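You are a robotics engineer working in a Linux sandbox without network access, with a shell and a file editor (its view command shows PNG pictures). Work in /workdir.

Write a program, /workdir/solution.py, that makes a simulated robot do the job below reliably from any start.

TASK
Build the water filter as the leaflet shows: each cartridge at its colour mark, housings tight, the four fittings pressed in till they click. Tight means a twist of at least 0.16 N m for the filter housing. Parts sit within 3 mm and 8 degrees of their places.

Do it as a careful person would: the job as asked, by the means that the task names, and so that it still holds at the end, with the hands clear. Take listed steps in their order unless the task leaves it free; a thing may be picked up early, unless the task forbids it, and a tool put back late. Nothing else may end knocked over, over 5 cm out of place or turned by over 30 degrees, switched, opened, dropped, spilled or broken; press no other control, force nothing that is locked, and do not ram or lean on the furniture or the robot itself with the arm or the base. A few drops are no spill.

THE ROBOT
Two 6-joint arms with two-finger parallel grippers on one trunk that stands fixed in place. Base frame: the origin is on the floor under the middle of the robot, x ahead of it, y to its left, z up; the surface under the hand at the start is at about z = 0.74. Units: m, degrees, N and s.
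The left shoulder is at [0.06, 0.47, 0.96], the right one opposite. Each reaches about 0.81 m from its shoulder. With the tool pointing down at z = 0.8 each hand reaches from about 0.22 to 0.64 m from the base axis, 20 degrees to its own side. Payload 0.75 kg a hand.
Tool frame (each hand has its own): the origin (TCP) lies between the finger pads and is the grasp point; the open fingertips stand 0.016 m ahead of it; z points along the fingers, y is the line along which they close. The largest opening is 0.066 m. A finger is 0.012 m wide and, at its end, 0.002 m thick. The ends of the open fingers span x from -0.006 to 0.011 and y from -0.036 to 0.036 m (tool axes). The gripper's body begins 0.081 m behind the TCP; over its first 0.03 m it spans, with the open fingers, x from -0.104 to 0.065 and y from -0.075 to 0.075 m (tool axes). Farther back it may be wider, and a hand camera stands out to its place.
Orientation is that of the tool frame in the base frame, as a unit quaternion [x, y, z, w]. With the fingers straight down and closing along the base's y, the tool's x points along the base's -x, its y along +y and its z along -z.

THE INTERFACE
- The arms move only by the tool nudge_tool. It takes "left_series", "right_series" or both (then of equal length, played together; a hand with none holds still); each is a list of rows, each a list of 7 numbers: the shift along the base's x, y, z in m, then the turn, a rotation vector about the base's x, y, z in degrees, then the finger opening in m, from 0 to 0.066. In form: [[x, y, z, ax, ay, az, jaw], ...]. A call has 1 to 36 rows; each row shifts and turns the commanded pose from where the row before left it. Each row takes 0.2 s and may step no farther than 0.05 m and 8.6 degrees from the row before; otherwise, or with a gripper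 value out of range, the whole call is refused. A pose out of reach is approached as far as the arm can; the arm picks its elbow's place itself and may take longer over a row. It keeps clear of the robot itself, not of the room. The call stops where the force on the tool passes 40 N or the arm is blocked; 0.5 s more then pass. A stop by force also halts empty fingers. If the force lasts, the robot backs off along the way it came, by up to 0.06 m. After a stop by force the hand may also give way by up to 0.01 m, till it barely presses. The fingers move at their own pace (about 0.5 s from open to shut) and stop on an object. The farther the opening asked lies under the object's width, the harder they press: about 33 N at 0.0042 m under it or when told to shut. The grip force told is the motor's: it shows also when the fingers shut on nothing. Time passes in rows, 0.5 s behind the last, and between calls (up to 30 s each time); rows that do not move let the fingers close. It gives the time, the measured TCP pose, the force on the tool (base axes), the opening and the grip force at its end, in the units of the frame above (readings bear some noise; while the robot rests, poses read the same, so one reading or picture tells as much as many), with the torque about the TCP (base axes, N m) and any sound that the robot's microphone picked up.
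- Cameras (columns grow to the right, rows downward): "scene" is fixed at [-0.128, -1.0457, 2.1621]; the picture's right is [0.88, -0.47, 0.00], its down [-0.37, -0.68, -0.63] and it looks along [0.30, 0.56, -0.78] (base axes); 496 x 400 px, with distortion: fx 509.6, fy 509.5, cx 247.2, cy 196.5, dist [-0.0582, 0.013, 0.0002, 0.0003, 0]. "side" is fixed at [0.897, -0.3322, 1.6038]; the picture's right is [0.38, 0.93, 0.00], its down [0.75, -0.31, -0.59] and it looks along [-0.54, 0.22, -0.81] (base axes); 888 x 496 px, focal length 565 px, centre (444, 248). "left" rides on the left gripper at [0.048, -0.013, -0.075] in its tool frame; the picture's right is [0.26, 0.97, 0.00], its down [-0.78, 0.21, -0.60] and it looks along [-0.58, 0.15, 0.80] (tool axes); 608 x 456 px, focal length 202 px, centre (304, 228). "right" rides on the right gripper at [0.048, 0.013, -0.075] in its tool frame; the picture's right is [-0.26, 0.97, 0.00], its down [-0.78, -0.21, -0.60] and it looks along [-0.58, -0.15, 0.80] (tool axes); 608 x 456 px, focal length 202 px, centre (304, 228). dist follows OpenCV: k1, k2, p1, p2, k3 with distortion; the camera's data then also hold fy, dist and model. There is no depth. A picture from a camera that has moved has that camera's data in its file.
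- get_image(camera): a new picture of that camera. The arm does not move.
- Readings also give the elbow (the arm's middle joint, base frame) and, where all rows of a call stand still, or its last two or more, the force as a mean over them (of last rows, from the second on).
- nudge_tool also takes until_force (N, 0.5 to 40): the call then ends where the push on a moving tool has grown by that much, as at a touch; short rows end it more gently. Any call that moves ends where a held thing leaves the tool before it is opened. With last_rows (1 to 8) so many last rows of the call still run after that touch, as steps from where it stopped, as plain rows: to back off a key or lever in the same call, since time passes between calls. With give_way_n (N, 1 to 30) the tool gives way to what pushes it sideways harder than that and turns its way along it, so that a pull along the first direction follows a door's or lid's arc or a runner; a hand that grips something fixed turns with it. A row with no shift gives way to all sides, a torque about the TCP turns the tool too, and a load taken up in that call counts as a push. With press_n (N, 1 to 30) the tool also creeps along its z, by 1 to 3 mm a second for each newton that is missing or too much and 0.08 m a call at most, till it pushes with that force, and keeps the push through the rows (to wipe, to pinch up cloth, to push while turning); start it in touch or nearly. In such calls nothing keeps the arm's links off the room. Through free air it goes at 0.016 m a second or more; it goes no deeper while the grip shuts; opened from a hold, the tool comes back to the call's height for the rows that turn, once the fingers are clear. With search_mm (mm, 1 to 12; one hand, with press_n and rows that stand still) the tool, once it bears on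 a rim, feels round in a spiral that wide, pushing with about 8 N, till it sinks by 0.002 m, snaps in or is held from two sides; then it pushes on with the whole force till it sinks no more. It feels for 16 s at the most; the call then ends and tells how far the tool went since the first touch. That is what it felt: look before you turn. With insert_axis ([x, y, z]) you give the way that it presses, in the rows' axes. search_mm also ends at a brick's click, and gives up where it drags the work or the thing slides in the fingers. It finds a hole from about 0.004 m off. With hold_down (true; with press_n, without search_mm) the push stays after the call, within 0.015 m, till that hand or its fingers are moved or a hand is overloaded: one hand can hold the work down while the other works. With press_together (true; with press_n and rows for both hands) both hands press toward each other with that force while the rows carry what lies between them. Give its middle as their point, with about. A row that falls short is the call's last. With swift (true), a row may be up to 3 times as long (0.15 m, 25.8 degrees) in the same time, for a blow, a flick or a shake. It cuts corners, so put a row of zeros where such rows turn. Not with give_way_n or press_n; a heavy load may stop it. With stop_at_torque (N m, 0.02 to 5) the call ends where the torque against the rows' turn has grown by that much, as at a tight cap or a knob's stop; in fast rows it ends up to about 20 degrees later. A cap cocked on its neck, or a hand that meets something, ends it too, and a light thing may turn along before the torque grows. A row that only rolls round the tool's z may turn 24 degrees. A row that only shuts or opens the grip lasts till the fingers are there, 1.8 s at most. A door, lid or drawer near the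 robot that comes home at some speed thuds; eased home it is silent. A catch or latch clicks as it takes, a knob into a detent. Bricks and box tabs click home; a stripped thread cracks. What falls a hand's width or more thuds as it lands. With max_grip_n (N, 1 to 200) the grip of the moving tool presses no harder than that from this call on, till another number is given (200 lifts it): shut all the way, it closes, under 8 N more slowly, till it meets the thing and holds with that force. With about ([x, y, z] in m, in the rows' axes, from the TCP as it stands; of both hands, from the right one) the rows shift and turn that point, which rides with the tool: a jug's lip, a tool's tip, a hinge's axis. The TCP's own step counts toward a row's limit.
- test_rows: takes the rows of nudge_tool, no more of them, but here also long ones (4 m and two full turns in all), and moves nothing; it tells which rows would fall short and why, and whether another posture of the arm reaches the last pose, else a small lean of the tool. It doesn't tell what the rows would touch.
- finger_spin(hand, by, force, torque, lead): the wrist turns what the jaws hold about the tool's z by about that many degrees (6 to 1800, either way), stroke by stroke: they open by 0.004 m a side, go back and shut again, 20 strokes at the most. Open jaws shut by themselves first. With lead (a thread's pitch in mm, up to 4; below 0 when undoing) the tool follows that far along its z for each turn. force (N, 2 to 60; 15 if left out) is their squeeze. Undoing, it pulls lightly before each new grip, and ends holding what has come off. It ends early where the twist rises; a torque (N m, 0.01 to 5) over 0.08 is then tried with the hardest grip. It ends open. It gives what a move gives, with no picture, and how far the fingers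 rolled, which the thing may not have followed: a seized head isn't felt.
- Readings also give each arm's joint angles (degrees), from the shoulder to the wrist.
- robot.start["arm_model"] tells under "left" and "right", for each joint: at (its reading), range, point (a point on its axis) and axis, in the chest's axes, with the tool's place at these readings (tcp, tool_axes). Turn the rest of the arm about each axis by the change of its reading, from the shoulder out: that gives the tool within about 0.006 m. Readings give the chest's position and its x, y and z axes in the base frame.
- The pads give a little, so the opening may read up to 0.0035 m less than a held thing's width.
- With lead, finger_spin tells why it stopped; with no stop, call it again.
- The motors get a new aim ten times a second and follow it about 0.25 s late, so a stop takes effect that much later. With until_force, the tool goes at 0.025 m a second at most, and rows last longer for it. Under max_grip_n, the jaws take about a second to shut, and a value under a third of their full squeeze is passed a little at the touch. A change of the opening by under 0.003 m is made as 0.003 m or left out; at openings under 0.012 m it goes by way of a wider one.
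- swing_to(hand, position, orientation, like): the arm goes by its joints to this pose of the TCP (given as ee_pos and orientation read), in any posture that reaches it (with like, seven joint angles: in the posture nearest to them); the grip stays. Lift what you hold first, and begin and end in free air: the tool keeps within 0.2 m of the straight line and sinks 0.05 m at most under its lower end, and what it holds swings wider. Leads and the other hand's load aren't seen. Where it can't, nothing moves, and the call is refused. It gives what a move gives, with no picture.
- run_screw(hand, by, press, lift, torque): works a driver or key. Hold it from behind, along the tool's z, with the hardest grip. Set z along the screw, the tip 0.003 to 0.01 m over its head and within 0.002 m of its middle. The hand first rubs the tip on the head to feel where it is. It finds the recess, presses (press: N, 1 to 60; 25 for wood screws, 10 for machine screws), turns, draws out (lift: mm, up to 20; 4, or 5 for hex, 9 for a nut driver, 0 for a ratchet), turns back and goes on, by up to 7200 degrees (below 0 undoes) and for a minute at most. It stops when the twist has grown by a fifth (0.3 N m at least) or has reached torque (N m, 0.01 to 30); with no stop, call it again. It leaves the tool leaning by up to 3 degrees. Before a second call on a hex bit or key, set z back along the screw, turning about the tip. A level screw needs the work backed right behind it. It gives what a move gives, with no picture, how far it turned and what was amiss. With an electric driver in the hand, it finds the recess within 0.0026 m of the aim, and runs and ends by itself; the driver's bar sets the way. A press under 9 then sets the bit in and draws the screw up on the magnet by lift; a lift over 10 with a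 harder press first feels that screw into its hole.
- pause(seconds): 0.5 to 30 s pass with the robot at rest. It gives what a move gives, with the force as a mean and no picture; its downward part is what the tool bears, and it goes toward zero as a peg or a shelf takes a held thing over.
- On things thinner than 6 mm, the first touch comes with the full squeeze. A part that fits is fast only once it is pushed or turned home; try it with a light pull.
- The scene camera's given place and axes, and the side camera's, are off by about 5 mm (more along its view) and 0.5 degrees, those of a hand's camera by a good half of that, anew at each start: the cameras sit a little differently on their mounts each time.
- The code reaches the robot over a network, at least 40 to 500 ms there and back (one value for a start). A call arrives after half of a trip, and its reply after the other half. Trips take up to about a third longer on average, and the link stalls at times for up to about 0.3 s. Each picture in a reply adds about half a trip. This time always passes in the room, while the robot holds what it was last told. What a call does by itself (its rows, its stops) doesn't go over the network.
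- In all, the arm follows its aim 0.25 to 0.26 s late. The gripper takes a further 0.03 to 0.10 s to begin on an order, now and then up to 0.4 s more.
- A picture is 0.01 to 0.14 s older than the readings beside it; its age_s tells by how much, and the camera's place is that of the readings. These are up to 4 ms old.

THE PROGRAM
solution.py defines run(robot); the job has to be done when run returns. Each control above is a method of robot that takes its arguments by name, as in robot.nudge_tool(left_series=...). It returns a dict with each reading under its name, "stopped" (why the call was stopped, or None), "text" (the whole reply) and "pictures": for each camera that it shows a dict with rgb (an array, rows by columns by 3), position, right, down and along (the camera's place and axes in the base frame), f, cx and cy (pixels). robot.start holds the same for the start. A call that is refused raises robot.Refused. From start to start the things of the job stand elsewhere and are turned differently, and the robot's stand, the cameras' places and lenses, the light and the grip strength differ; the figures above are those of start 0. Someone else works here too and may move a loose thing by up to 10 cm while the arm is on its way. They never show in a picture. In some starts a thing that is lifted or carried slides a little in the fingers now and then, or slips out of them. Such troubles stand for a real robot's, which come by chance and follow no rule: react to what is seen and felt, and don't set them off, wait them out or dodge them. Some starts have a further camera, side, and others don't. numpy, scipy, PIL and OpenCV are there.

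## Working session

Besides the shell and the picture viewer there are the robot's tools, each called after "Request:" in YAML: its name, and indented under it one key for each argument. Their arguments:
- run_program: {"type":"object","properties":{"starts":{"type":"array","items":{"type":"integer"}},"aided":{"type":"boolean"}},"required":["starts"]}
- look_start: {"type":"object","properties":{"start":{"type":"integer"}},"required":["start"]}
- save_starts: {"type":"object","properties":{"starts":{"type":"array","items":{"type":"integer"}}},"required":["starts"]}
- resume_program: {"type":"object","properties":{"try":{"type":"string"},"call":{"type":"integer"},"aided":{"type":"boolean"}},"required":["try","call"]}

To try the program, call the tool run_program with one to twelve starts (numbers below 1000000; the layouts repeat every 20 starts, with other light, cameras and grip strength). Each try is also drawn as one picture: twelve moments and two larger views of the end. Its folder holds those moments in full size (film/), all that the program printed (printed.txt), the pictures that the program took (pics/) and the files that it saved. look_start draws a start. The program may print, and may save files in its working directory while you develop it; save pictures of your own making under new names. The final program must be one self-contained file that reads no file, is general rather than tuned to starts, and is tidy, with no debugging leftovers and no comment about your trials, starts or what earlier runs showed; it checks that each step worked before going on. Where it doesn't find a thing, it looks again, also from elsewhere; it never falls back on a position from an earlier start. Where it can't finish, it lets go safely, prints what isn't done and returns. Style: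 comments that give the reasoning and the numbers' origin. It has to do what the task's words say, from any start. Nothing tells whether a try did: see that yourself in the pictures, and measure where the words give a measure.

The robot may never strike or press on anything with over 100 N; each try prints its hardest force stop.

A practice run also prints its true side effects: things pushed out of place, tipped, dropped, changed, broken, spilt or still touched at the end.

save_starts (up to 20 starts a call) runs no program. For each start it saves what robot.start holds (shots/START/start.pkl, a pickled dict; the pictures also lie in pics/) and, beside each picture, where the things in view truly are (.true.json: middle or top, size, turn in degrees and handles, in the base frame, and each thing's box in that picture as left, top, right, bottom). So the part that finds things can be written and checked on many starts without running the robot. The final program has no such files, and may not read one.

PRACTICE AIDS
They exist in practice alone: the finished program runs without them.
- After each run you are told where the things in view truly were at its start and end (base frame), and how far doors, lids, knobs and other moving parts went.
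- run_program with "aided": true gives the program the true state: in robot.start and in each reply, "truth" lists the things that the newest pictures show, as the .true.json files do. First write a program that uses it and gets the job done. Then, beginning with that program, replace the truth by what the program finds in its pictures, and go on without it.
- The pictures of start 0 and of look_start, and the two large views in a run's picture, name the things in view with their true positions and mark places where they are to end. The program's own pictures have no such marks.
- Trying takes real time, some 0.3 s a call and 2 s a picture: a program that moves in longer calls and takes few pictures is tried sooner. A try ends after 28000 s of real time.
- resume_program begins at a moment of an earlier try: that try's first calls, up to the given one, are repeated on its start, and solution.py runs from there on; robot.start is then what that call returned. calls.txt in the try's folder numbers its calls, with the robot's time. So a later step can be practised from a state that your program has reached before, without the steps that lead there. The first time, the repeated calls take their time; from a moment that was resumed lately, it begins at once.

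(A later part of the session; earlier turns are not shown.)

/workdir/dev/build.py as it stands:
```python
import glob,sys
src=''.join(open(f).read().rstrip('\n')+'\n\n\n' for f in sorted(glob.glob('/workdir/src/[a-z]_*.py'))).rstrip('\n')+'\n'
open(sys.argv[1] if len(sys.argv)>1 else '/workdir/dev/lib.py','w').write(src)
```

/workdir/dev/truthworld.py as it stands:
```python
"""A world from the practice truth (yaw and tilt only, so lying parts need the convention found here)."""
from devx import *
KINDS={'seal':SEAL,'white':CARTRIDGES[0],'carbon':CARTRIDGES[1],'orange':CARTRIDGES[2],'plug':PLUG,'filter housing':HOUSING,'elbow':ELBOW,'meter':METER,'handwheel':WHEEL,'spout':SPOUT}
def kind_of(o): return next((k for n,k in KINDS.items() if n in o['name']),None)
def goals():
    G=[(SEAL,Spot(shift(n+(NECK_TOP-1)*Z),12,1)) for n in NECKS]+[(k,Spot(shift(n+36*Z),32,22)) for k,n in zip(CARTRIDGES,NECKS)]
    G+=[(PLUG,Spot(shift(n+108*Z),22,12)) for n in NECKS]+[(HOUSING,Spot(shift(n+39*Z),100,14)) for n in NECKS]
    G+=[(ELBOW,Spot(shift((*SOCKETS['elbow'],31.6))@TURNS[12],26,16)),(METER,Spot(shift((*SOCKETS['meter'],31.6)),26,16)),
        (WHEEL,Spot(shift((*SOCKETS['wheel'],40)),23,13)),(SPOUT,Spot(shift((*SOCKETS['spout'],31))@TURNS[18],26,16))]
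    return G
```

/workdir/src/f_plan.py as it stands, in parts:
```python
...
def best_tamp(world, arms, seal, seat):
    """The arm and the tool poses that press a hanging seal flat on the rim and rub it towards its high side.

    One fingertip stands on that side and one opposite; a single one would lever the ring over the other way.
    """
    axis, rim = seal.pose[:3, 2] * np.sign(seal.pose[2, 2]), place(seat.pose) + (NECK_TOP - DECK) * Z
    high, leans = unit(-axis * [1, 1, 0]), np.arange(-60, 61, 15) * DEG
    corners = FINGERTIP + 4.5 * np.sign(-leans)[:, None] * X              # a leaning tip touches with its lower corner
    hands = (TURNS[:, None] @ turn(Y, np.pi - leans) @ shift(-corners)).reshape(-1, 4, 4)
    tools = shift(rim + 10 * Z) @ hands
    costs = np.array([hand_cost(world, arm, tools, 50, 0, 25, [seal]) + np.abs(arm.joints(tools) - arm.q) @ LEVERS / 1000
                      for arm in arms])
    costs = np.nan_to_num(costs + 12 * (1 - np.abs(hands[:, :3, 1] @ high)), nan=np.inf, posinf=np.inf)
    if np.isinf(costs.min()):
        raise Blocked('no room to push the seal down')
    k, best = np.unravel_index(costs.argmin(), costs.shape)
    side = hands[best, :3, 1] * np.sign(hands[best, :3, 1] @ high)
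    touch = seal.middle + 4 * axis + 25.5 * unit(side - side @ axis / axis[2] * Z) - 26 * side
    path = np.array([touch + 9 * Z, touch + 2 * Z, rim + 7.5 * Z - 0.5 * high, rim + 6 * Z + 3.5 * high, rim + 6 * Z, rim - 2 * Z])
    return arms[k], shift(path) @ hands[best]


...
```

```bash
cd /workdir; cat src/h_skills.py; sed -n 1,175p src/f_plan.py; sed -n 218,231p src/f_plan.py
```

```text
# -------------------------------------------------------------------- skills
# Where a part that has met a rim is tried next (mm): the fits have about 1 mm of play; the aim mostly errs by as much.
TAPS = [(0, 0, 0)] + [spin(turn(Z, k * 137.5 * DEG), 1.05 * np.sqrt(k) * X) for k in range(20)]
# A housing stands on its thread 9 mm above the seal and is home after three turns.
THREAD, HOME = 9.0, 1080 * DEG


def travel(arm, tool):
    arm.follow(*way(arm.world, arm, arm.joints(tool)))


def aim(arm, spot, height=0.0, offset=0.0):
    """The tool pose that puts the held part so far above a spot."""
    return shift(height * Z + offset) @ spot.pose @ invert(arm.held)


def above(part, spot):
    return (place(part.pose) - place(spot.pose))[2]


def push(arm, tool, force, aside=0.0, **options):
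    """Moves the held part to where it may touch, bearing down on it with this force, and perhaps aside."""
    arm.world.jolt(0.15)
    return arm.line(tool, 0.15, rest=2, free=False, bend=arm.bend(aside - force * Z, place(arm.part.pose)), **options)


def inspect(arm):
    """Finds how the part sits in the fingers: about as it was taken, as it was last seen, or slipped."""
    part, world = arm.part, arm.world
    if not arm.holds(part.kind.width[arm.row]):
        raise Trouble(f'the {part.kind.name} slipped out of the fingers')
    view = arm.look()
    if part.kind is SPOUT:                                              # too little of it is in view; touch has to tell
        return
    pads, taken = arm.tool() @ shift(PAD + 10 * Z), arm.tool() @ arm.taken
    give = doubt(pads, taken, (0.5, 0.3, 0.5), (0.7, 1, 0.7))
    if part.kind is SEAL:                                               # it droops from the pinch
        pinch = axes(np.cross(pads[:3, 1], taken[:3, 2]), pads[:3, 1], taken[:3, 2], place(pads))
        give = doubt(pinch, taken, (2, 0.3, 0.6), (2.5, 2, 2))
    # It may have slid down between the pads by up to some 25 mm. A freer fit has to beat what it gains by chance.
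    slid = shift(np.arange(0, 25, 8)[:, None] * (pads[2, 1] * pads[:3, 1] - Z)) @ taken
    fits = [fit(world, [view], part, pose, give, (2.5, 1.2)) for pose in (taken, part.pose)]
    fits += [fit(world, [view], part, pose, doubt(pads, pose, (2.5, 0.5, 2.5), (2, 7, 2)), (6, 2.5, 1.2)) for pose in slid]
    shares, poses, _ = map(np.array, zip(*fits))
    chance = np.r_[0, 0.15, [0.38] * len(slid)]
    best = np.argmax(shares * (1 - chance) + 0.3 * colour_score([Evidence(view, world, part)], part.shape, poses))
    if shares[best] > 0.26:
        part.pose, arm.held = poses[best], invert(arm.tool()) @ poses[best]
    if part.kind is METER:
        arm.regard(read_dial(world, [view], part))


def let_go(arm, jaw, back):
    """Opens the fingers and draws them back."""
    arm.relax()
    arm.part = None
    arm.grip(jaw)
    tools = arm.tool() @ shift(-np.linspace(back, 0, 6)[:, None] * Z)
    arm.line(tools[np.argmax(slack(arm.joints(tools)) > -4 * DEG)], 0.5, rest=2)


def insert(arm, spot):
    """Lowers the held part into its fit. Where it stays on the rim it is lifted and tried a little aside."""
    for count, offset in enumerate(TAPS):
        arm.line(aim(arm, spot, spot.depth + 2.5, offset), rest=2)
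        if above(arm.part, spot) < spot.depth + 8:
            if count % 4 == 1:
                arm.world.jolt(0.5)
                inspect(arm)
            arm.settle(aim(arm, spot, spot.depth + 2.5, offset), 0.8)
            push(arm, aim(arm, spot, max(spot.depth - 7, 0), offset), 1.5)
        height = above(arm.part, spot) - spot.depth
        if height > 4:                                                  # an early touch: it has slid down in the fingers
            arm.slid(shift(-height * Z) @ arm.part.pose)
            break
        if height < -3:
            inspect(arm)
            if above(arm.part, spot) < spot.depth - 2.5 and norm(place(arm.part.pose - spot.pose)[:2]) < 6.5:
                return
    arm.line(aim(arm, spot, spot.lift))
    raise Trouble(f'the {arm.part.kind.name} does not go in')


def lower(arm, spot):
    """Puts the held part down on the board or into a loose fit."""
    if spot.depth:
        insert(arm, spot)
    if above(arm.part, spot) > 1.5:
        push(arm, aim(arm, spot), 1)


def press(arm, spot):
    """Pushes a fitting home, harder and harder till it clicks; that takes 12 to 18 N."""
    insert(arm, spot)
    for force in (5, 12, 18, 24, 30, 36):
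        if push(arm, aim(arm, spot), force, may_stop=True) or arm.part.fitted:
            return


def hook(arm, spot):
    """Puts a seal over its neck like a tyre: the far side first, drawn against the neck, then the pinched side."""
    def at(out, height, tilt):
        return spot.tipped(aim(arm, spot), out, height, tilt)

    tilt = next((tilt for tilt in (18, 15) if slack(arm.joints(at(4, 15, tilt))) > -3 * DEG), spot.tilt)
    for deeper in range(3):
        arm.line(at(4, 15, tilt), rest=2)
        inspect(arm)
        arm.settle(at(4, 15, tilt), 1)
        push(arm, at(4, 0.135 * tilt - deeper, tilt), 0)                # two thirds of the far half are below the rim
        pull = 1.5 * place(at(0, 0, 0) - at(1, 0, 0))
        push(arm, at(0, -1.5, tilt), 2.5, pull)                         # the rim centres the flanks
        if norm(place(arm.tool() - at(0, 0, tilt))[:2]) < 5:            # else the pull has found no hold
            push(arm, at(0, -4, 0), 2, pull)
            return
    raise Trouble('the seal does not go over the neck')


def tamp(arm, tools):
    """Rubs lightly along tool poses with the fingertips as far apart as a seal's walls."""
    arm.jaw = 50.0
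    travel(arm, shift(15 * Z) @ tools[0])
    arm.line(tools[0], rest=2)
    arm.settle(tools[0], 0.8)
    arm.world.jolt(0.5)
    arm.follow(arm.joints(tools[1:]), 0.04, rest=2, free=False, bend=arm.bend(-1.5 * Z, place(tools[-1])))
    arm.line(shift(40 * Z) @ arm.tool(), rest=2)
    arm.jaw = OPEN


def sweep(arm, seat, grasp, to, turned, pace, **options):
    """Turns the hand round a housing's axis to an azimuth; clockwise it sinks with the thread. Gives the angle gone."""
    def azimuth():
        return heading(invert(seat.pose) @ arm.tool() @ invert(grasp))

    start = azimuth()
    angles = np.linspace(start, to, int(abs(to - start) / (3 * DEG)) + 2)[1:]
    heights = THREAD * np.maximum(1 - (turned + np.maximum(start - angles, 0)) / HOME, 0)
    arm.follow(arm.joints(shift(heights[:, None] * Z) @ seat.pose @ turn(Z, angles) @ grasp), pace, free=False, **options)
    return start - azimuth()
# ------------------------------------------------------------------ planning
class Blocked(Trouble):
    """There is no room for a part or the hand that takes it."""


class Spot:
    """A pose for a part; given a world, in the frame of its manifold.

    The part goes there straight down from lift above; the last depth of that way is a close fit. A seal
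    also has to be tipped there, by at least so many degrees.
    """

    def __init__(self, pose, lift=28.0, depth=0.0, cost=0.0, world=None, tilt=0):
        self.local, self.lift, self.depth, self.cost, self.world, self.tilt = pose, lift, depth, cost, world, tilt

    @property
    def pose(self):
        return self.world.manifold @ self.local if self.world else self.local

    def tipped(self, tools, out, height, tilt):
        """Tool poses that hold a seal here, tipped down on the side away from the fingers, shifted that way, and raised."""
        far = unit(place(self.pose - tools @ shift(FINGERTIP)) * [1, 1, 0])
        return shift(out * far + height * Z) @ about(place(self.pose), np.cross(Z, far), tilt * DEG) @ tools

    def hand_cost(self, world, arm, tools, jaw, back, part, leeway=0.0):
        cost = hand_cost(world, arm, tools, jaw, back, self.lift, [part], leeway)
        if self.tilt:
            cost += hand_cost(world, arm, self.tipped(tools, 2, 0, self.tilt), jaw, 0, self.lift, [part], leeway) / 2
        return cost


def hand_cost(world, arm, tools, jaw, back, lift, without, leeway=0.0):
    """What speaks against tool poses that are also backed off along the fingers and lifted; inf if one cannot be.

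    Leeway gives up so many mm, and twice as many degrees, of the room that a plan keeps in hand.
    """
    shape = tools.shape[:-2]
    tools, jaw, back = tools.reshape(-1, 4, 4), np.broadcast_to(jaw, shape).ravel(), np.broadcast_to(back, shape).ravel()
    cost = np.full(len(tools), np.inf)
    left = np.nonzero(tools[:, 2, 2] < 0.1)[0]
    if len(left):
        left = left[slack(arm.joints(tools[left])) > -2 * leeway * DEG]
    if len(left):
        retreat = shift(-back[left, None] * Z)
        q = arm.joints(np.stack([tools[left], tools[left] @ retreat, shift(lift * Z) @ tools[left]]))
        room, swing = slack(q).min(0) + 2 * leeway * DEG, np.nan_to_num(np.abs(q - q[0])).max((0, 2))
        cost[left] = np.where((room > 0) & (swing < 45 * DEG), (6 / (np.maximum(room, 0) / DEG + 4)) ** 2 + swing ** 2, np.inf)
        cost[left] += 0.5 * (1 + tools[left, 2, 2]) + 0.05 * q[0, :, 5] ** 2
    for share in (0, 0.3, 0.65, 1):
        left = np.nonzero(np.isfinite(cost))[0]
        if len(left):
            gap = arm.clearance(tools[left] @ shift(-share * back[left, None] * Z), jaw[left], without, 10) + leeway
            cost[left] += np.where(gap > 1, (1 if share == 0 else 0.3) * (5 / (np.maximum(gap, 1) + 1)) ** 2, np.inf)
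    return cost.reshape(shape)


def grasp_costs(world, arm, part, spot, leeway=0.0):
    kind = part.kind
    tools = spot.pose @ kind.grasps
    return kind.cost[:, None] / 2 + spot.hand_cost(world, arm, tools, kind.jaw[:, None], kind.back[:, None], part, leeway)


def taking_costs(world, arm, part):
    """The same where the part lies now. There is no choice of place, so a tight grasp is only dear."""
    return np.minimum(grasp_costs(world, arm, part, Spot(part.pose)), 25 + grasp_costs(world, arm, part, Spot(part.pose), 2))


def placing_costs(world, arm, spot):
    """The same for the part that the arm holds, for each of its symmetric twins."""
    kind = arm.part.kind
    tools = spot.pose @ kind.symmetry @ invert(arm.held)
    return spot.hand_cost(world, arm, tools, kind.jaw[arm.row], kind.back[arm.row], arm.part, 1.5)


def resting(world, shape, poses):
    """These poses, lowered till the shape touches the floor."""
    points = carry(poses, shape.feet)
    return shift((world.floor(points) - points[..., 2]).max(-1)[..., None] * Z) @ poses


def holder_spot(world, holder, yaw):
    x, y, tip, rim = holder
    return Spot(shift((x, y, tip)) @ yaw, rim - tip + 12, rim - tip, 2, world if tip else None)


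def stopovers(world, part, rests=()):
    """Endless free places where a part can be left, to be taken anew."""
    kind, rng = part.kind, world.rng
    rests = [rest for rest in chain(kind.rests, rests) if rest[1] is not None]
    for _ in range(20000):
        yaw = turn(Z, rng.uniform(0, 2 * np.pi))
        if kind.holders and (not rests or rng.random() < 0.3):
            spot = holder_spot(world, kind.holders[rng.integers(len(kind.holders))], yaw)
            points = carry(spot.pose, kind.shape.skin[kind.shape.skin[:, 2] > spot.depth + 10])
        else:
            attitude, cost = rests[rng.integers(len(rests))]
            at = rng.uniform(np.array(BOARD[0]) + 40, np.array(BOARD[1]) - 40)
            pose = resting(world, kind.shape, shift((*at, 0)) @ yaw @ attitude @ rng.choice(TURNS[:24 if kind.round else 1])
                           @ shift(-kind.shape.middle))
            low = carry(pose, kind.shape.middle)[2] < 20                # a low part may be let fall from under the fingertips
            drop = 6 * (low and rng.random() < 0.4)
            spot, points = Spot(shift(drop * Z) @ pose, cost=cost + drop), carry(pose, kind.shape.skin)
            if world.block(points, np.inf).min() < 15 or slab(points, BOARD, 0, np.inf).max() > -15:
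                continue
        if world.distance(points, without=[part], ground=50).min() > 8:
            yield spot


def route(world, arms, part, goal, known=(), enough=8.0):
    """The cheapest chain of transfers to the goal: its cost, the first arm and grasp row, and the spots.

    Stopovers are drawn till a chain is good enough; what counts as good grows with their number.
    """
    holder = next((arm for arm in arms if arm.part is part), None)
    here = np.array([taking_costs(world, arm, part).min(1) for arm in arms])
    tables, hops, spots, first = [], np.zeros((0, 0)), [], []
    if not (holder or np.isfinite(here).any()):
        raise Blocked(f'no room to grasp the {part.kind.name}')
    for spot in islice(chain([goal], known, stopovers(world, part)), 400):
        spots.append(spot)
        tables.append(np.array([grasp_costs(world, arm, part, spot).min(1) for arm in arms]))
        if not np.isfinite(tables[0]).any():
            break
        first.append(placing_costs(world, holder, spot).min() if holder else (here + tables[-1]).min())
        hops = np.pad(hops, (0, 1))
        hops[-1] = hops[:, -1] = (np.array(tables) + tables[-1]).min((1, 2))
        rest, onward = dijkstra(hops + [3 + spot.cost for spot in spots], indices=0, return_predecessors=True)
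        total = rest + first
        if total.min() < enough + 0.35 * len(spots):
            order = [total.argmin()]
            arm, row = np.unravel_index((here + tables[order[0]]).argmin(), here.shape)
            while order[-1]:
                order.append(onward[order[-1]])
            return total.min(), holder or arms[arm], row, [spots[k] for k in order]
    raise Blocked(f'no way to carry the {part.kind.name} to its place')


def vantages(world, arms, target, without):
    """Arms and tool poses from which a hand camera looks down on a point: the best first, then from other sides."""
    leans = turn(Y, np.pi - np.arange(0, 61, 15) * DEG)[:, None, None]
    tools = (shift(target) @ TURNS[::2, None, None, None] @ leans @ TURNS[::6, None]
             @ shift([(-35, 0, -distance) for distance in (95, 130, 170)])).reshape(-1, 4, 4)
    tools = tools[place(tools)[:, 2] > 120]                             # above parts whose place is not known
    sights = place(tools @ MOUNTS['left']) - target
    rays = unit(sights)
    hidden = world.distance(target + rays[:, None] * np.arange(30, 160, 10)[:, None], 0, without).min(1) < 5
    costs = np.array([0.3 * hand_cost(world, arm, tools, OPEN, 0, 0, []) + np.abs(arm.joints(tools) - arm.q) @ LEVERS / 1000
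                      for arm in arms]) + 5 * hidden + 4 * (1 - rays[:, 2]) + norm(sights) / 60
    costs = np.nan_to_num(costs, nan=np.inf, posinf=np.inf)
    while np.isfinite(costs.min()):
        k, best = np.unravel_index(costs.argmin(), costs.shape)
        yield arms[k], tools[best]
        costs += 4 * (rays @ rays[best] > 0.85)


def best_stroke(world, arms, seat):
    """The arm, the grasp in the middle of the stroke, and the angle of the longest easy turn of a housing."""
    step, count = 7.5 * DEG, 48
    grasps = (turn(Z, step * np.arange(count)) @ shift(np.array([62, 80])[:, None] * Z)[:, None, None]
              @ turn(Y, np.pi - np.arange(-75, 76, 5) * DEG)[:, None] @ shift(-PAD)).reshape(-1, count, 4, 4)
    options = []
    for arm in arms:
        tools = shift(4.5 * Z) @ seat.pose @ grasps
        costs, q = hand_cost(world, arm, tools, OPEN, 0, 4.5, []), arm.joints(tools)
        costs[np.abs(q - np.roll(q, 1, 1)).max(2) > 17 * DEG] = np.inf    # the wrist would flip
        worst = hand_cost(world, arm, tools, OPEN, 50, 0, [])
        for half in range(1, 15):
            worst = np.max([worst, np.roll(costs, half, 1), np.roll(costs, -half, 1)], axis=0)
            options.append((40 / half + worst.min(), arm, grasps.reshape(-1, 4, 4)[worst.argmin()], 2 * half * step))
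    cost, *stroke = min(options, key=lambda option: option[0])
    if np.isinf(cost):
        raise Blocked('no room to turn the housing')
    return stroke


        if part:
            points = carry(tools @ arm.held, part.shape.skin[::3])
            gap = np.minimum(gap, world.distance(points, without=[part], limit=22).min(1))
        # Fast moves stray by some millimetres and cut corners, so the room asked for grows away from the ends.
        gone = np.r_[0, np.cumsum(np.abs(np.diff(path, axis=0)) @ LEVERS)]
        wanted = np.minimum(np.minimum(gap[0] + 0.15 * gone, gap[-1] + 0.15 * (gone[-1] - gone)) - 2, 20)
        lack = (wanted - gap).max() + 100 * (gap.min() < min(gap[0], max(gap[-1], -2), 3) - 1)
        if lack < best[0]:
            best = lack, path[1:]
        if lack <= 0:
            break
    if best[0] > 100:
        raise Trouble('no free way for the arm')
    return best[1], 1.0 if best[0] <= 0 else 0.4
```

```bash
cd /workdir; cat dev/hx.py; cat dev/bedtest.py; cat dev/sum.sh
```

```text
"""Practice harness: logs what the job does against the truth, and keeps checkpoints."""
import os,io,traceback
os.environ['OMP_NUM_THREADS']=os.environ['OPENBLAS_NUM_THREADS']='1'
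from devx import *
from truthworld import kind_of
cv2.setNumThreads(1)
ALL={k.name:k for k in CARTRIDGES+[SEAL,PLUG,HOUSING,ELBOW,METER,WHEEL,SPOUT]}
class S: R=None; ts=None; tag='x'; deep=0; verbose=False; fits=[]
def f1(v): return '['+' '.join('%.1f'%x for x in np.ravel(v))+']'
def tilt(p): return np.arccos(np.clip(p[2,2],-1,1))/DEG
def tell(part):
    """Truth minus belief."""
    if S.ts is None: return ''
    c=[o for o in truths(S.R,S.ts) if kind_of(o) is part.kind]
    if not c: return 'unseen'
    o=min(c,key=lambda o:norm(o['p']-part.middle)); extra={k:v for k,v in o.items() if k not in ('name','centre','size','yaw','tilt','foot_top_z','box','p')}
    return 'T-B%s t%s/%.0f%s%s'%(f1(o['p']+[.45,-.45,0]-part.middle),o['tilt'],tilt(part.pose),'' if part.kind.round and part.kind not in (METER,HOUSING) else ' y%d/%.0f'%(o['yaw'],np.arctan2(part.pose[1,0],part.pose[0,0])/DEG),extra or '')
def tip(a): c,r=hand_balls(a.tool(),a.width); return (c[:,2]-r)[r<5].min()-NECK_TOP
def L(*a): log('#%d t%.0f'%(S.R.n,S.R.t),*a)
def extra(r):
    known=('stops so far','time','stopped','text','truth','pictures','chest')
    ex={k:v for k,v in r.items() if not k.startswith(('left_','right_')+known) and 'joints allow' not in k}
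    return (' STOP '+r['stopped'] if r['stopped'] else '')+(' '+str(ex) if ex else '')
def hookup(owner,name,after=None,before=None):
    f=getattr(owner,name)
    def g(*a,**k):
        if before: before(*a,**k)
        t=time.process_time(); r=f(*a,**k); S.dt=time.process_time()-t
        if after: after(r,*a,**k)
        return r
    setattr(owner,name,g)
def onlook(v,a):
    v.tool=v.pose@invert(a.mount())
    pickle.dump((S.tag,v.pose,v.tool,(v.image*255+.5).astype(np.uint8),truths(S.R,S.ts) if S.ts is not None else [],v.fingers,[(p.kind.name,p.pose,p.fitted) for p in a.world.parts],a.part and a.world.parts.index(a.part),a.world.slip,a.world.leaflet,a.gain),open('v_%04d_%s.pkl'%(S.R.n,S.tag),'wb'))
    if v.share<.5: L('  LOW share %.2f'%v.share)
def onsend(r,a,*x,**k):
    if extra(a.reply) or S.verbose: L('  sent',a.name[0],k or '',extra(a.reply))
D6=np.repeat([1,DEG],3)
def install():
    hookup(lib.Arm,'look',onlook); hookup(lib.Arm,'send',onsend)
    hookup(lib,'inspect',lambda v,a:L('  inhand','%.2f/%.2f/%.2f'%(S.fits[-6],S.fits[-5],max(S.fits[-4:])) if a.part.kind is not SPOUT else '-','at',f1(place(a.part.pose)),'moved',f1(a.part.middle-S.mid),tell(a.part),'w%.1f'%a.width),lambda a:setattr(S,'mid',a.part.middle))
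    hookup(lib,'push',lambda r,a,T,force,*x,**k:L('  push',force,'err',f1(difference(a.tool(),T)/D6),tell(a.part),'Fz%.1f'%a.reply[a.name+'_contact_force'][2],'tip %.1f'%tip(a) if a.part.kind is SEAL else ''))
    hookup(lib.Arm,'hold',lambda r,a,p:L('  hold w%.1f'%a.width,'lean %.0f'%(180-tilt(a.tool())),tell(p)))
    hookup(lib,'let_go',lambda r,a,*x:L('  let go'))
    hookup(lib,'route',lambda r,w,arms,part,*x,**k:S.deep or L(' route',part.kind.name[:6],'%.1f'%r[0],r[1].name,'row',r[2],[(place(s.pose).round().astype(int).tolist(),round(tilt(s.pose))) for s in r[3][:-1]] or '','%.0fs'%S.dt if S.dt>2 else ''))
    hookup(lib,'best_stroke',lambda r,*x:L('  stroke',r[0].name,'lean %.0f'%(180-tilt(r[1])),'z %.0f'%r[1][2,3],'angle %.0f'%(r[2]/DEG)))
    hookup(lib,'sweep',lambda r,a,seat,g,to,turned,*x,**k:r>0 and L('  sweep %.0f+%.0f'%(turned/DEG,r/DEG),'Tz',a.twist,'F',f1(a.reply[a.name+'_contact_force']),'w%.1f'%a.width,tell(S.part),'slip',f1(a.world.slip/[1,1,DEG])))
    hookup(lib.Job,'confirm',lambda r,j,p,v:L('  confirm',r,'%.2f'%S.pres,'moved',f1(p.middle-S.mid),tell(p)),lambda j,p,v:setattr(S,'mid',p.middle))
    hookup(lib.Job,'hunt',lambda r,j,p,*x:L('  hunted',p.kind.name,'q%.2f'%p.quality,f1(p.middle),tell(p)))
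    hookup(lib,'fit',lambda r,*a,**k:setattr(S,'fits',S.fits[-5:]+[r[0]])); hookup(lib,'presence',lambda r,*a:setattr(S,'pres',r))
    hookup(lib.Job,'gone',lambda r,j,p,v:r and L('  GONE',p.kind.name,tell(p)))
    hookup(lib,'best_tamp',None,lambda w,a,p,s:L('  TAMP q%.2f'%p.quality,f1(p.middle-place(s.pose)),tell(p)))
    hookup(lib,'tamp',lambda r,a,T:L('  tamped',a.name,'lean %.0f'%(180-tilt(T[0])),'align %.2f'%abs(unit((place(T[3])-place(T[4]))*[1,1,0])@T[0][:3,1]),tell(S.part)))
    hookup(lib.Job,'bed',lambda r,j,p,g:L('  bedded','q%.2f'%p.quality,f1(difference(p.pose,r.pose)/D6),tell(p),'slip',f1(j.world.slip/[1,1,DEG])))
    hookup(lib.Job,'swivel',lambda r,j,p,g:L('  swivelled q%.2f'%p.quality,tell(p),'slip',f1(j.world.slip/[1,1,DEG])))
    hookup(lib.Job,'seek',lambda r,j,p,v,*a,**k:S.tag!='survey' and p.kind in (SEAL,SPOUT) and L('   seek %d q%.2f'%(len(v),p.quality),f1(p.middle),tell(p)))
    hookup(lib.Job,'check',lambda r,j,a,p,s:L('  check','q%.2f'%p.quality,f1(difference(p.pose,s.pose)/D6),tell(p),'slip',f1(j.world.slip/[1,1,DEG])))
    hookup(lib.Job,'survey',lambda r,j:L('stock',' '.join('%s%.2f'%(p.kind.name[:3],p.quality) for p in j.world.parts),[k.name[:3] for k in j.marks or []]))
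    hookup(lib.Job,'install',None,lambda j,p,g,k:(setattr(S,'part',p),L('STEP',S.tag,f1(p.middle),'tilt %.0f'%tilt(p.pose),'wall %.0f'%(time.time()-T0))))
    hookup(lib.Job,'make_room',None,lambda j,p,*x:L(' make room for',p.kind.name))
    hookup(lib.Job,'recover',None,lambda j:L(' recover'))
    f=lib.Job.possible
    def possible(*a):
        S.deep+=1
        try: return f(*a)
        finally: S.deep-=1
    lib.Job.possible=possible
    def init(s,*a): Exception.__init__(s,*a); S.deep or S.R is None or L('TROUBLE',*a)
    lib.Trouble.__init__=init
T0=time.time()
class Late(BaseException): pass
def cap(seconds):
    def late(*a,**k):
        if time.time()-T0>seconds: raise Late()
    hookup(lib.Arm,'send',None,late)
def steps(job,chosen,after=None):
    """Runs these steps; goes on after trouble if the hands are empty."""
    try:
        for n in chosen:
            step=job.steps()[n]; S.tag='%s%d'%(step[0].name[:3],n); t=S.R.t
            try: job.do(*step); L('DONE',S.tag,'in %.0f'%(S.R.t-t))
            except Exception as e:
                L('FAILED',S.tag,traceback.format_exc() if not isinstance(e,Trouble) else e)
                job.recover()
            checkpoint(job,str(n+1))
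            if after: after(job,n)
        job.park(*job.arms)
    except Late: L('LATE')
    except Exception: L('ABORT',traceback.format_exc())
    L('END cpu %.0f wall %.0f'%(time.process_time(),time.time()-T0))
class P(pickle.Pickler):
    def persistent_id(s,o):
        if isinstance(o,Kind): return 'K'+o.name
        if isinstance(o,Shape): return next(('S'+n for n,k in ALL.items() if k.shape is o),None)
        if isinstance(o,Rec): return 'R'
class U(pickle.Unpickler):
    def find_class(s,m,n): return (S.R.Refused if S.R else KeyboardInterrupt) if 'Refused' in n else super().find_class(m,n)
    def persistent_load(s,i): return S.R if i=='R' else ALL[i[1:]] if i[0]=='K' else ALL[i[1:]].shape
def checkpoint(job,name):
    with open('ck_%s.pkl'%name,'wb') as f: pickle.dump((S.R.n,S.ts),f); P(f).dump(job)
    L('CHECKPOINT',name)
def restore(robot,path):
    with open('/workdir/runs/'+path,'rb') as f:
        n,S.ts=pickle.load(f); S.R=robot and Rec(robot,n); return U(f).load()
def begin(robot):
    S.R=Rec(robot); S.ts=true_stand(robot.start) if 'truth' in robot.start else None; return S.R
START=int(re.findall(r'\d+',os.getcwd()+'0')[-1])//10
def shot(f):
    """A kept view with the world as it was believed: view, world, held part."""
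    tag,pose,tool,rgb,T,fingers,parts,held,slip,leaflet,gain=pickle.load(open(f,'rb'))
    v=View(dict(rgb=rgb,f=202.5,cx=304,cy=228),pose); v.tool,v.things,v.rgb,v.fingers,v.tag=tool,T,rgb,fingers,tag
    global W0
    if W0 is None: W0=World(true_stand(recs(f.split('/')[-2])[0][2]) if T else np.eye(4))
    W=W0; W.parts=[]; W.slide(slip); W.leaflet=leaflet
    for n,p,fitted in parts: W.parts.append(Part(ALL[n],p)); W.parts[-1].fitted=fitted
    balance(v,W,gain); return v,W,None if held is None else W.parts[held]
W0=None
def vfile(run,n): return min(glob.glob('/workdir/runs/%s/v_*'%run),key=lambda f:abs(int(f.split('/v_')[1][:4])-n-.1))
def crop(v,p,r,size=320,parts=()):
    d=norm(p-v.eye); z=unit(p-v.eye); x=unit(np.cross(v.pose[:3,1],z)); y=np.cross(z,x); g=np.linspace(-r,r,size)
    im=np.ascontiguousarray(cv2.remap(v.rgb,v.project(p+g[None,:,None]*x+g[:,None,None]*y).astype(np.float32),None,cv2.INTER_CUBIC)[...,::-1])
    for (shape,pose),c in zip(parts,((0,0,255),(0,255,0),(255,255,0))):
        Q=carry(pose,shape.outline(carry(invert(pose),v.eye))[0]); Q=Q[v.sees(Q)]
        for u in ((((Q-v.eye)*(d/dot(Q-v.eye,z))[...,None])@np.c_[x,y])/r+1)*(size-1)/2: cv2.circle(im,tuple(u.round().astype(int).tolist()),1,c,-1)
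    return im
def sheet(ims,cols=4,out='/tmp/p.png'):
    ims=list(ims); cols=min(cols,len(ims)); ims+=[0*ims[0]]*(-len(ims)%cols); cv2.imwrite(out,np.vstack([np.hstack(ims[k:k+cols]) for k in range(0,len(ims),cols)]))
def whole(robot,seconds):
    """The real run(), logged."""
    install(); cap(seconds); S.count=0; S.tag='survey'
    def before(j,kind,*a): S.tag='%s%d'%(kind.name[:3],S.count); S.t0=S.R.t
    def after(r,j,*a):
        S.count+=1
        if S.count<=16 or S.R.t>S.t0: L('DONE',S.tag,'in %.0f'%(S.R.t-S.t0)); checkpoint(j,str(S.count))
    hookup(lib.Job,'do',after,before); hookup(lib.Job,'survey',lambda r,j:checkpoint(j,'0'))
    lib.print=lambda *a:(L('PRINT',*a),print(*a))
    try: lib.run(begin(robot))
    except Late: L('LATE')
    except Exception: L('ABORT',traceback.format_exc())
    L('END cpu %.0f wall %.0f'%(time.process_time(),time.time()-T0))
"""Every kept view after a seal's release or nudge: what the hints make of it."""
from hx import *
for d in sorted(glob.glob('/workdir/runs/033_start*')):
    run=d.split('/')[-1]; job=None; L_=open(d+'/log.txt').read().split('\n')
    for i,l in enumerate(L_):
        if not(re.search('NUDGE|TAMP|bedded',l) and re.search('nudged|tamped',L_[i-1])): continue
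        n=int(l.split()[0][1:])
        if 'bedded' in l and int(L_[i-1].split()[0][1:])==n: continue
        v,W,_=shot(vfile(run,n)); job=job or restore(None,run+'/ck_0.pkl')
        for arm in job.arms: arm.world=W
        done=sum(p.fitted for p in W.parts); seat=Spot(shift((*NECKS[(1,0,2)[done]][:2],DECK)),world=W)
        p=min((p for p in W.parts if p.kind is SEAL and not p.fitted),key=lambda p:norm(p.middle-place(seat.pose)))
        tr=min((o for o in v.things if kind_of(o) is SEAL),key=lambda o:norm(o['p']-place(seat.pose)))
        p.quality,p.pose,p.spread=find(W,[v],p,seat.pose@HANGING); pr=presence(W,v,p)
        s='%s:%d truth t%s off %.0f | q%.2f pres %.2f t%.0f err %.1f %s'%(run[9:],n,tr['tilt'],norm((tr['p']-place(seat.pose))[:2]),p.quality,pr,tilt(p.pose),norm(p.middle-tr['p']),'SEATED'*int(seated(p,seat)))
        if 5<tr['tilt']<26:
            arm,T=best_tamp(W,job.arms,p,seat); c,r=hand_balls(T,50); c=c[:,r<2]; low=c[np.arange(6),c[...,2].argmin(1)]
            s+=' %s lean %.0f al %.2f tipz %s'%(arm.name,180-tilt(T[0]),abs(unit((place(T[3])-place(T[4]))*[1,1,0])@T[0][:3,1]),f1(low[:,2]-1-NECK_TOP))
        else:
            q,pose,_=find(W,[v],p,[],workspace); s+=' zone q%.2f err %.1f'%(q,norm(carry(pose,p.shape.middle)-tr['p']))
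        print(s)
#!/bin/bash
for d in /workdir/runs/$1_start*; do echo "== ${d##*start}: $(grep -h 'DONE\|FAILED\|TROUBLE\|LATE\|END\|ABORT\|TAMP\|PRINT\|GONE\|pop\|STOP' $d/log.txt | sed 's/^\(#[0-9]*\) t[0-9]* *\(TROUBLE\|GONE\|sent\)/x y \1/' | cut -d' ' -f3- | sed 's/DONE //; s/ in \([0-9]*\)$/:\1/; s/ *TAMP.*/T/; s/ the / /' | cut -c1-70 | tr '\n' ' ')"; done
```

```bash
cd /workdir; sed -i 's/corners = FINGERTIP + 4.5 \* np.sign(-leans)\[:, None\] \* X              #/corners = FINGERTIP + 4.5 * np.sign(leans)[:, None] * X               #/' src/f_plan.py; python3 dev/build.py; python3 dev/bedtest.py | grep tipz
```

```text
81:177 truth t19 off 1 | q0.61 pres 0.58 t18 err 4.0  right lean 45 al 1.00 tipz [13.9 6.9 6.8 5.3 5.3 -2.7]
85:66 truth t22 off 2 | q0.62 pres 0.56 t20 err 1.0  left lean 30 al 1.00 tipz [19.0 12.0 7.1 5.6 5.6 -2.4]
85:75 truth t19 off 2 | q0.54 pres 0.63 t17 err 2.3  left lean 30 al 1.00 tipz [15.6 8.6 7.1 5.6 5.6 -2.4]
85:81 truth t16 off 1 | q0.65 pres 0.62 t12 err 3.8  left lean 30 al 0.99 tipz [13.0 6.0 7.1 5.6 5.6 -2.4]
87:69 truth t21 off 2 | q0.81 pres 0.74 t20 err 1.0  left lean 0 al 1.00 tipz [19.4 12.4 7.5 6.0 6.0 -2.0]
89:94 truth t21 off 4 | q0.77 pres 0.63 t20 err 3.0  right lean 60 al 1.00 tipz [19.4 12.4 7.5 6.0 6.0 -2.0]
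90:160 truth t20 off 3 | q0.47 pres 0.46 t10 err 3.8  right lean 0 al 1.00 tipz [13.5 6.5 7.5 6.0 6.0 -2.0]
95:100 truth t19 off 5 | q0.85 pres 0.66 t20 err 2.8  right lean 45 al 0.98 tipz [18.5 11.5 6.8 5.3 5.3 -2.7]
95:174 truth t22 off 3 | q0.87 pres 0.63 t20 err 0.9  left lean 30 al 1.00 tipz [19.0 12.0 7.1 5.6 5.6 -2.4]
95:180 truth t13 off 1 | q0.84 pres 0.69 t12 err 2.3  right lean 45 al 0.99 tipz [12.9 5.9 6.8 5.3 5.3 -2.7]
95:186 truth t12 off 1 | q0.83 pres 0.70 t11 err 1.1  right lean 45 al 1.00 tipz [12.6 5.6 6.8 5.3 5.3 -2.7]
95:192 truth t10 off 1 | q0.83 pres 0.63 t10 err 0.6  left lean 30 al 1.00 tipz [13.0 6.0 7.1 5.6 5.6 -2.4]
98:78 truth t19 off 3 | q0.72 pres 0.54 t10 err 3.0  left lean 45 al 1.00 tipz [12.8 5.8 6.8 5.3 5.3 -2.7]
99:60 truth t18 off 2 | q0.58 pres 0.54 t18 err 3.6  left lean 45 al 0.99 tipz [15.3 8.3 6.8 5.3 5.3 -2.7]
```

```bash
cd /workdir; cat src/d_parts.py; cat dev/build.py
```

```text
# ----------------------------------------------------------------- the parts
OPEN = 66.0
# The hand as balls (x, y, z, radius) in the tool frame, from its outline in the other hand's pictures. A
# finger's y counts from its inner face. The bulky balls include some 5 mm to spare.
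FINGER = np.array([(x, y, z, r) for z, y, r, xs in (
    (15, 1, 1, (-0.5, 4, 8.5)), (9, 2.3, 2.3, (-2.5, 3, 8)), (1, 4, 4, (-3, 2, 7)), (-9, 6.5, 6, (-5, 1, 7)),
    (-22, 10, 9, (-7, 6)), (-40, 14.5, 12.5, (-11, 10)), (-62, 18, 15, (-16, 10))) for x in xs])
PALM = np.array([(x, y, -97, 27) for x in (-10, 3) for y in (-58, -30, 0, 30, 58)]
                + [(-50, 0, -108, 36), (-80, 0, -108, 34), (0, 0, -140, 42), (0, 0, -195, 44)])
PAD = np.array([3.0, 0, 0])                                            # the pads' centre line passes here
FINGERTIP = np.array([3.4, 0, 16])
TURNS = turn(Z, np.arange(24) * 15 * DEG)
SIDEWAYS, UPSIDE_DOWN = turn(Y, np.pi / 2), turn(Y, np.pi)


def hand_balls(tools, jaw, side=0):
    """Centres and radii of the balls for tool poses and jaw openings. The camera sits off to one side."""
    balls = np.vstack([FINGER, FINGER * [1, -1, 1, 1], PALM, (46, -13 * side, -83, 25)])
    opening = np.r_[[0.5] * len(FINGER), [-0.5] * len(FINGER), [0] * (len(PALM) + 1)]
    centres = balls[:, :3] + np.multiply.outer(jaw, opening[:, None] * Y)
    return carry(tools, centres), balls[:, 3]


class Kind:
    """A kind of part: its shape, the poses it can rest in, and a table of the ways to take it.

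    Grasps are tool poses in the part's frame; those that differ only by the part's symmetry share a row.
    """

    def __init__(self, name, shape, rests, symmetry=TURNS, holders=()):
        self.name, self.shape, self.rests, self.symmetry, self.holders = name, shape, rests, symmetry, holders
        self.rows = []
        # Points that tell two poses apart: the ends of the axis, and one beside it unless the part is round.
        self.round = norm(shape.middle[:2]) < 1
        self.marks = np.array([0 * Z, shape.height * Z, shape.middle * [2.5, 2.5, 1]])

    def add(self, rows):
        """Rows are (grasp, width, opening, way back till the fingers are clear, cost)."""
        self.rows += rows
        grasps, self.width, self.jaw, self.back, self.cost = map(np.array, zip(*self.rows))
        self.grasps = self.symmetry @ grasps[:, None]
        return self

    def handle(self, width, frame, half, heights, depths, turns=TURNS[:1], weight=0.0, cost=0.0):
        """Adds grasps across a stretch of a frame's z: at these heights, so far towards the fingertips, at any lean.

        A short line of contact costs more, and so does a heavy part's lever: either lets it pivot in the pads.
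        """
        stretch = carry(frame, np.linspace(-half, half, 41)[:, None] * Z)
        rows = []
        for height, depth, lean, azimuth in product(heights, depths, range(0, 360, 15), turns):
            grasp = frame @ shift(height * Z) @ azimuth @ turn(Y, lean * DEG) @ shift(-PAD - depth * Z)
            x, _, z = carry(invert(grasp), stretch).T
            touch = (z < 15.5) & (z > -14) & (x < 10) & (x > np.maximum(-2 - (15 - z) / 3, -7))
            length = touch.mean() * 2 * half
            if length > min(7, half):
                lever = norm(stretch[touch].mean(0) - self.shape.middle)
                back = np.clip(22 - carry(invert(grasp), self.shape.skin)[:, 2].min(), 35, 75)
                rows.append((grasp, width, min(width + 14, OPEN), back,
                             cost + (10 / length) ** 2 + weight * ((lever / 20) ** 2 + depth / 9) + (depth / 13) ** 6))
        grasps, _, jaw, back, _ = map(np.array, zip(*rows))
        fits = np.ones(len(rows), bool)
        for share, opening, room in ((0, width, -0.7), (0, jaw, 2), (0.25, jaw, 2), (0.5, jaw, 2), (0.75, jaw, 2)):
            centres, radii = hand_balls(grasps @ shift(-share * back[:, None] * Z), opening)
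            fits &= (self.shape.distance(centres) - radii).min(1) > room
        return self.add([row for row, good in zip(rows, fits) if good])


def wall_grasp(lean, side):
    """A seal is pinched by the upper 4.5 mm of its wall, so that the rest can go over a neck.

    It centres itself on the pinch, which lies towards the lower corner of a leaning fingertip.
    """
    corner = 5 * np.sin(lean * DEG)
    tip = shift((0.85 * corner, 25.7 * side, 3.5 + abs(corner))) @ turn(Y, np.pi - lean * DEG)
    return tip @ shift(-FINGERTIP), 4, 12, 35, 0


# Sizes are from the outlines in close pictures. A rest comes with the cost of leaving the part so, or None.
# A holder is a hole for a stem: x, y, the height of the tip in it, and of its rim. A socket's catch holds a stem up.
PLUG_HOLDERS = [(0, y, 0, 10.4) for y in (190, 255.5, 321)]
FITTING_HOLDERS = [(10, -195.5, 0, 16), (45, -290, 0, 16)] + [(*SOCKETS[name], 33, 47.6) for name in ('elbow', 'meter')]
SPOUT_HOLDERS = [(190, -305, 0, 16), (*SOCKETS['spout'], 33, 47)]
UPRIGHT, PORT = TURNS[0], shift(31 * Z) @ SIDEWAYS

SEAL = Kind('seal', Shape([disc('black', 28, 0, 8, bore=24)]), [(UPRIGHT, 0), (turn(Y, 34 * DEG), None)])
SEAL.add([wall_grasp(lean, side) for lean in range(-60, 61, 15) for side in (1, -1)])

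CARTRIDGES = [Kind(colour + ' cartridge', Shape([disc(colour, 19, 0, 84, (1.5, 1.5), 6.2)], 8),
                   [(UPRIGHT, 0), (SIDEWAYS, 20)], np.concatenate([TURNS, shift(84 * Z) @ UPSIDE_DOWN @ TURNS])
                   ).handle(38, shift(42 * Z), 40, (0, 12, 24), (0, 9), weight=0.6) for colour in ('white', 'black', 'orange')]

PLUG = Kind('plug', Shape([disc('blue', 5.8, 0, 13, (1.2, 0)), disc('blue', 13, 12, 24, (0, 1.5))], 4),
            [(UPRIGHT, 4), (UPSIDE_DOWN, 0), (SIDEWAYS, 3), (turn(Y, 56 * DEG), None)], holders=PLUG_HOLDERS)
PLUG.handle(26, shift(17.3 * Z), 5.3, (0,), (3, 9)).handle(26, shift(17.3 * Z), 5.3, (-2,), (12.5,))
PLUG.handle(11.6, shift(6.5 * Z), 5.5, (-2,), (12,), cost=1)

HOUSING = Kind('housing', Shape([disc('collar', 28, 0, 16, bore=26), disc('clear', 26, 16, 98, (0, 4))], 8),
               [(UPRIGHT, 0), (UPSIDE_DOWN, None), (turn(Y, 91.3 * DEG), 8)])
HOUSING.handle(52, shift(55 * Z), 39, (-19, -7, 5, 17, 27), (0, 9), weight=0.6)

ELBOW = Kind('elbow', Shape([disc('white', 3.8, 0, 17, (1, 0)), disc('white', 8, 16, 41, (0, 2.3)),
                             disc('white', 8, 0, 22, (0, 1.3), pose=PORT), disc('blue', 6, 21, 25, pose=PORT)], 3.5),
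             [(SIDEWAYS @ TURNS[6], 0), (SIDEWAYS @ TURNS[18], 0), (UPRIGHT, None)], TURNS[:1], FITTING_HOLDERS)
# The fingertips stay 3 mm above the elbow's shoulder, or they would shut on the socket under it.
ELBOW.handle(16, shift(27.5 * Z), 11.5, (2,), (8, 11), TURNS[::12])
ELBOW.handle(33, shift((8.5, 0, 31)), 6, (0,), (6, 10, 12.5), TURNS[6::12])
ELBOW.handle(16, PORT @ shift(15 * Z), 7, (2,), (11,), TURNS[5:8], cost=2).handle(7.6, shift(8 * Z), 7, (-1,), (11,), TURNS, cost=2)

METER = Kind('meter', Shape([disc('brass', 3.8, 0, 17, (1.2, 0)), disc('chrome', 6, 16, 22), disc('chrome', 15, 21, 34),
                             disc('chrome', 16, 33.5, 36, (0, 1)), disc('dial', 14.2, 36, 36.1)], 3.5),
             [(UPRIGHT, 10), (UPSIDE_DOWN, 0), (SIDEWAYS, 4)], TURNS[:1], FITTING_HOLDERS)
METER.handle(32, shift(28.5 * Z), 7.5, (0,), (3, 10), TURNS).handle(7.6, shift(8 * Z), 7, (-1,), (10,), TURNS[::2], cost=2)

WHEEL = Kind('handwheel', Shape([disc('black', 15, 0, 20, (0, 3.3)), disc('blue', 6, 20, 20.1)], 4),
             [(UPRIGHT, 0), (UPSIDE_DOWN, 0), (SIDEWAYS, 4)])
WHEEL.handle(30, shift(8.5 * Z), 8.5, (3,), (7, 11))

ARCH = [(0, 38), (0, 112), (2.2, 123), (8.4, 132), (17.6, 138.3), (31.5, 141), (45.4, 138.3), (54.6, 132), (60.8, 123), (63, 106)]
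SPOUT = Kind('spout', Shape([disc('chrome', 5.3, 0, 17, (1, 0)), disc('chrome', 9, 16, 42, (0, 4))] + bend('chrome', 5, ARCH), 6),
             [(UPRIGHT, None), (SIDEWAYS @ TURNS[6], 12), (SIDEWAYS @ TURNS[18], 12)], TURNS[:1], SPOUT_HOLDERS)
# Chrome slides in the pads at about the force that clicks it in, so the spout is held just above its shoulder.
# The fingertips flex and squeeze a thin tube out; they are only used where the ground leaves no choice.
SPOUT.handle(10, shift(77 * Z), 35, (-20,), (3,), TURNS).handle(10, shift(77 * Z), 35, (-20,), (10,), TURNS, cost=5)
FITTINGS = ELBOW, METER, SPOUT, WHEEL


class Thing:
    def __init__(self, shape, pose):
        self.shape, self.pose = shape, pose

    @property
    def middle(self):
        return carry(self.pose, self.shape.middle)


class Part(Thing):
    def __init__(self, kind, pose):
        super().__init__(kind.shape, pose)
        self.kind, self.spread, self.quality = kind, np.eye(6), -1.0
        self.lost = self.verified = self.fitted = False
        self.misses = 0                                                 # how often it was not where it seemed to be
        self.oriented = kind not in (METER, SPOUT)                      # their turn takes a look from above
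        self.turned, self.tight = 0.0, kind is not HOUSING              # how far a housing is screwed on


def fixtures():
    """What stands on the manifold, and what on the board."""
    def upright(at, *pieces):
        return Thing(Shape(pieces, 20), shift((*at[:2], 0)))
    return ([upright(at, disc('white', 23, DECK, NECK_TOP, bore=19.8), disc('white', 5.8, DECK, 58)) for at in NECKS]
            + [upright(SOCKETS[name], disc('white', radius, DECK, 47.5, bore=radius - 5))
               for name, radius in (('elbow', 9.1), ('meter', 9.1), ('spout', 10.5))]
            + [upright(SOCKETS['wheel'], disc('white', 12, DECK, 40), disc('brass', 4, 39, 53))],
            [upright(at, disc('board', 26, 0, 10)) for at in SEALS]
            + [upright(at, disc('board', 12.5 if at in PLUG_HOLDERS else 11, 0, at[3], bore=6))
               for at in PLUG_HOLDERS + FITTING_HOLDERS + SPOUT_HOLDERS if not at[2]])


def slab(points, corners, radius, top):
    """A lower bound of the distance from a block with round corners."""
    low, high = np.array(corners)
    x, y = (np.abs(points[..., k] - (low[k] + high[k]) / 2) - (high[k] - low[k]) / 2 + radius for k in (0, 1))
    side = np.hypot(np.maximum(x, 0), np.maximum(y, 0)) + np.minimum(np.maximum(x, y), 0) - radius
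    return np.maximum(side, points[..., 2] - top)


class World:
    """Everything that a hand or a part can run into, in the work frame."""

    def __init__(self, stand):
        self.stand, self.parts, self.rng = stand, [], np.random.default_rng(0)
        self.riders, self.stands = fixtures()
        self.fixtures = self.riders + self.stands
        self.manifold, self.slip, self.slip_spread = np.eye(4), np.zeros(3), np.zeros((3, 3))
        self.jolt(0.1)
        self.leaflet = shift((330, -12, TABLE)) @ turn(Y, LEAFLET[2])      # its lower edge's middle, till it is seen

    def slide(self, slip):
        """Gives the manifold, with all that is fitted to it, another shift (x, y) and turn."""
        pose = shift((*slip[:2], 0)) @ about(PIVOT, Z, slip[2])
        for thing in self.riders + [part for part in self.parts if part.fitted]:
            thing.pose = pose @ invert(self.manifold) @ thing.pose
        self.manifold, self.slip = pose, slip

    def jolt(self, by):
        """The manifold may have slipped by about so much."""
        self.slip_spread = self.slip_spread + np.diag([by, by, by / 120]) ** 2

    def loosen(self, point):
        """After a pop: the fitting next to this point has come out of its catch."""
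        fittings = [part for part in self.parts if part.fitted and part.kind in FITTINGS]
        if fittings:
            min(fittings, key=lambda part: part.shape.distance(carry(invert(part.pose), point[None]))[0]).fitted = False

    def block(self, points, top=DECK):
        return slab(carry(invert(self.manifold), points), MANIFOLD, 24.5, top)

    def floor(self, points):
        """The height of what lies under points: table, board, a seal's pedestal or the manifold."""
        pedestal = np.min([norm((points - at)[..., :2]) for at in SEALS], axis=0) < 26
        return np.select([self.block(points, np.inf) < 0, pedestal, slab(points, BOARD, 0, np.inf) < 0], [DECK, 10, 0], TABLE)

    def ground(self, points):
        """Table, board, manifold, the robot's bench, the leaflet that leans back behind the manifold, the wall."""
        x, y, z = np.moveaxis(points, -1, 0)
        bench = np.maximum(x - self.stand[0, 3] - 195, z - self.stand[2, 3] - 835)
        behind, across, up = np.moveaxis(carry(invert(self.leaflet), points), -1, 0)
        leaflet = np.max([-behind, np.abs(across) - LEAFLET[0] / 2, up - LEAFLET[1]], axis=0) - 1
        return np.min([z - TABLE, slab(points, BOARD, 0, 0), self.block(points), bench, leaflet, 700 - y], axis=0)

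    def distance(self, points, radii=0.0, without=(), limit=20.0, ground=0.0):
        """How far balls are from everything, up to the limit. The ground counts as so much farther off."""
        radii = np.broadcast_to(radii, points.shape[:-1]).ravel()
        flat = points.reshape(-1, 3)
        gap = np.minimum(self.ground(flat) - radii + ground, limit)
        low = np.nonzero(flat[:, 2] - radii < 200 + limit)[0]
        x, y = flat[low, 0], flat[low, 1]
        reach = radii[low] + limit
        for thing in self.fixtures + self.parts:
            if thing not in without:
                middle = thing.middle
                near = low[(x - middle[0]) ** 2 + (y - middle[1]) ** 2 < (reach + thing.shape.radius) ** 2]
                near = near[flat[near, 2] - radii[near] < middle[2] + thing.shape.radius + limit]
                if len(near):
                    gap[near] = np.minimum(gap[near], thing.shape.distance(carry(invert(thing.pose), flat[near])) - radii[near])
        return gap.reshape(points.shape[:-1])
import glob,sys
src=''.join(open(f).read().rstrip('\n')+'\n\n\n' for f in sorted(glob.glob('/workdir/src/[a-z]_*.py'))).rstrip('\n')+'\n'
open(sys.argv[1] if len(sys.argv)>1 else '/workdir/dev/lib.py','w').write(src)
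```

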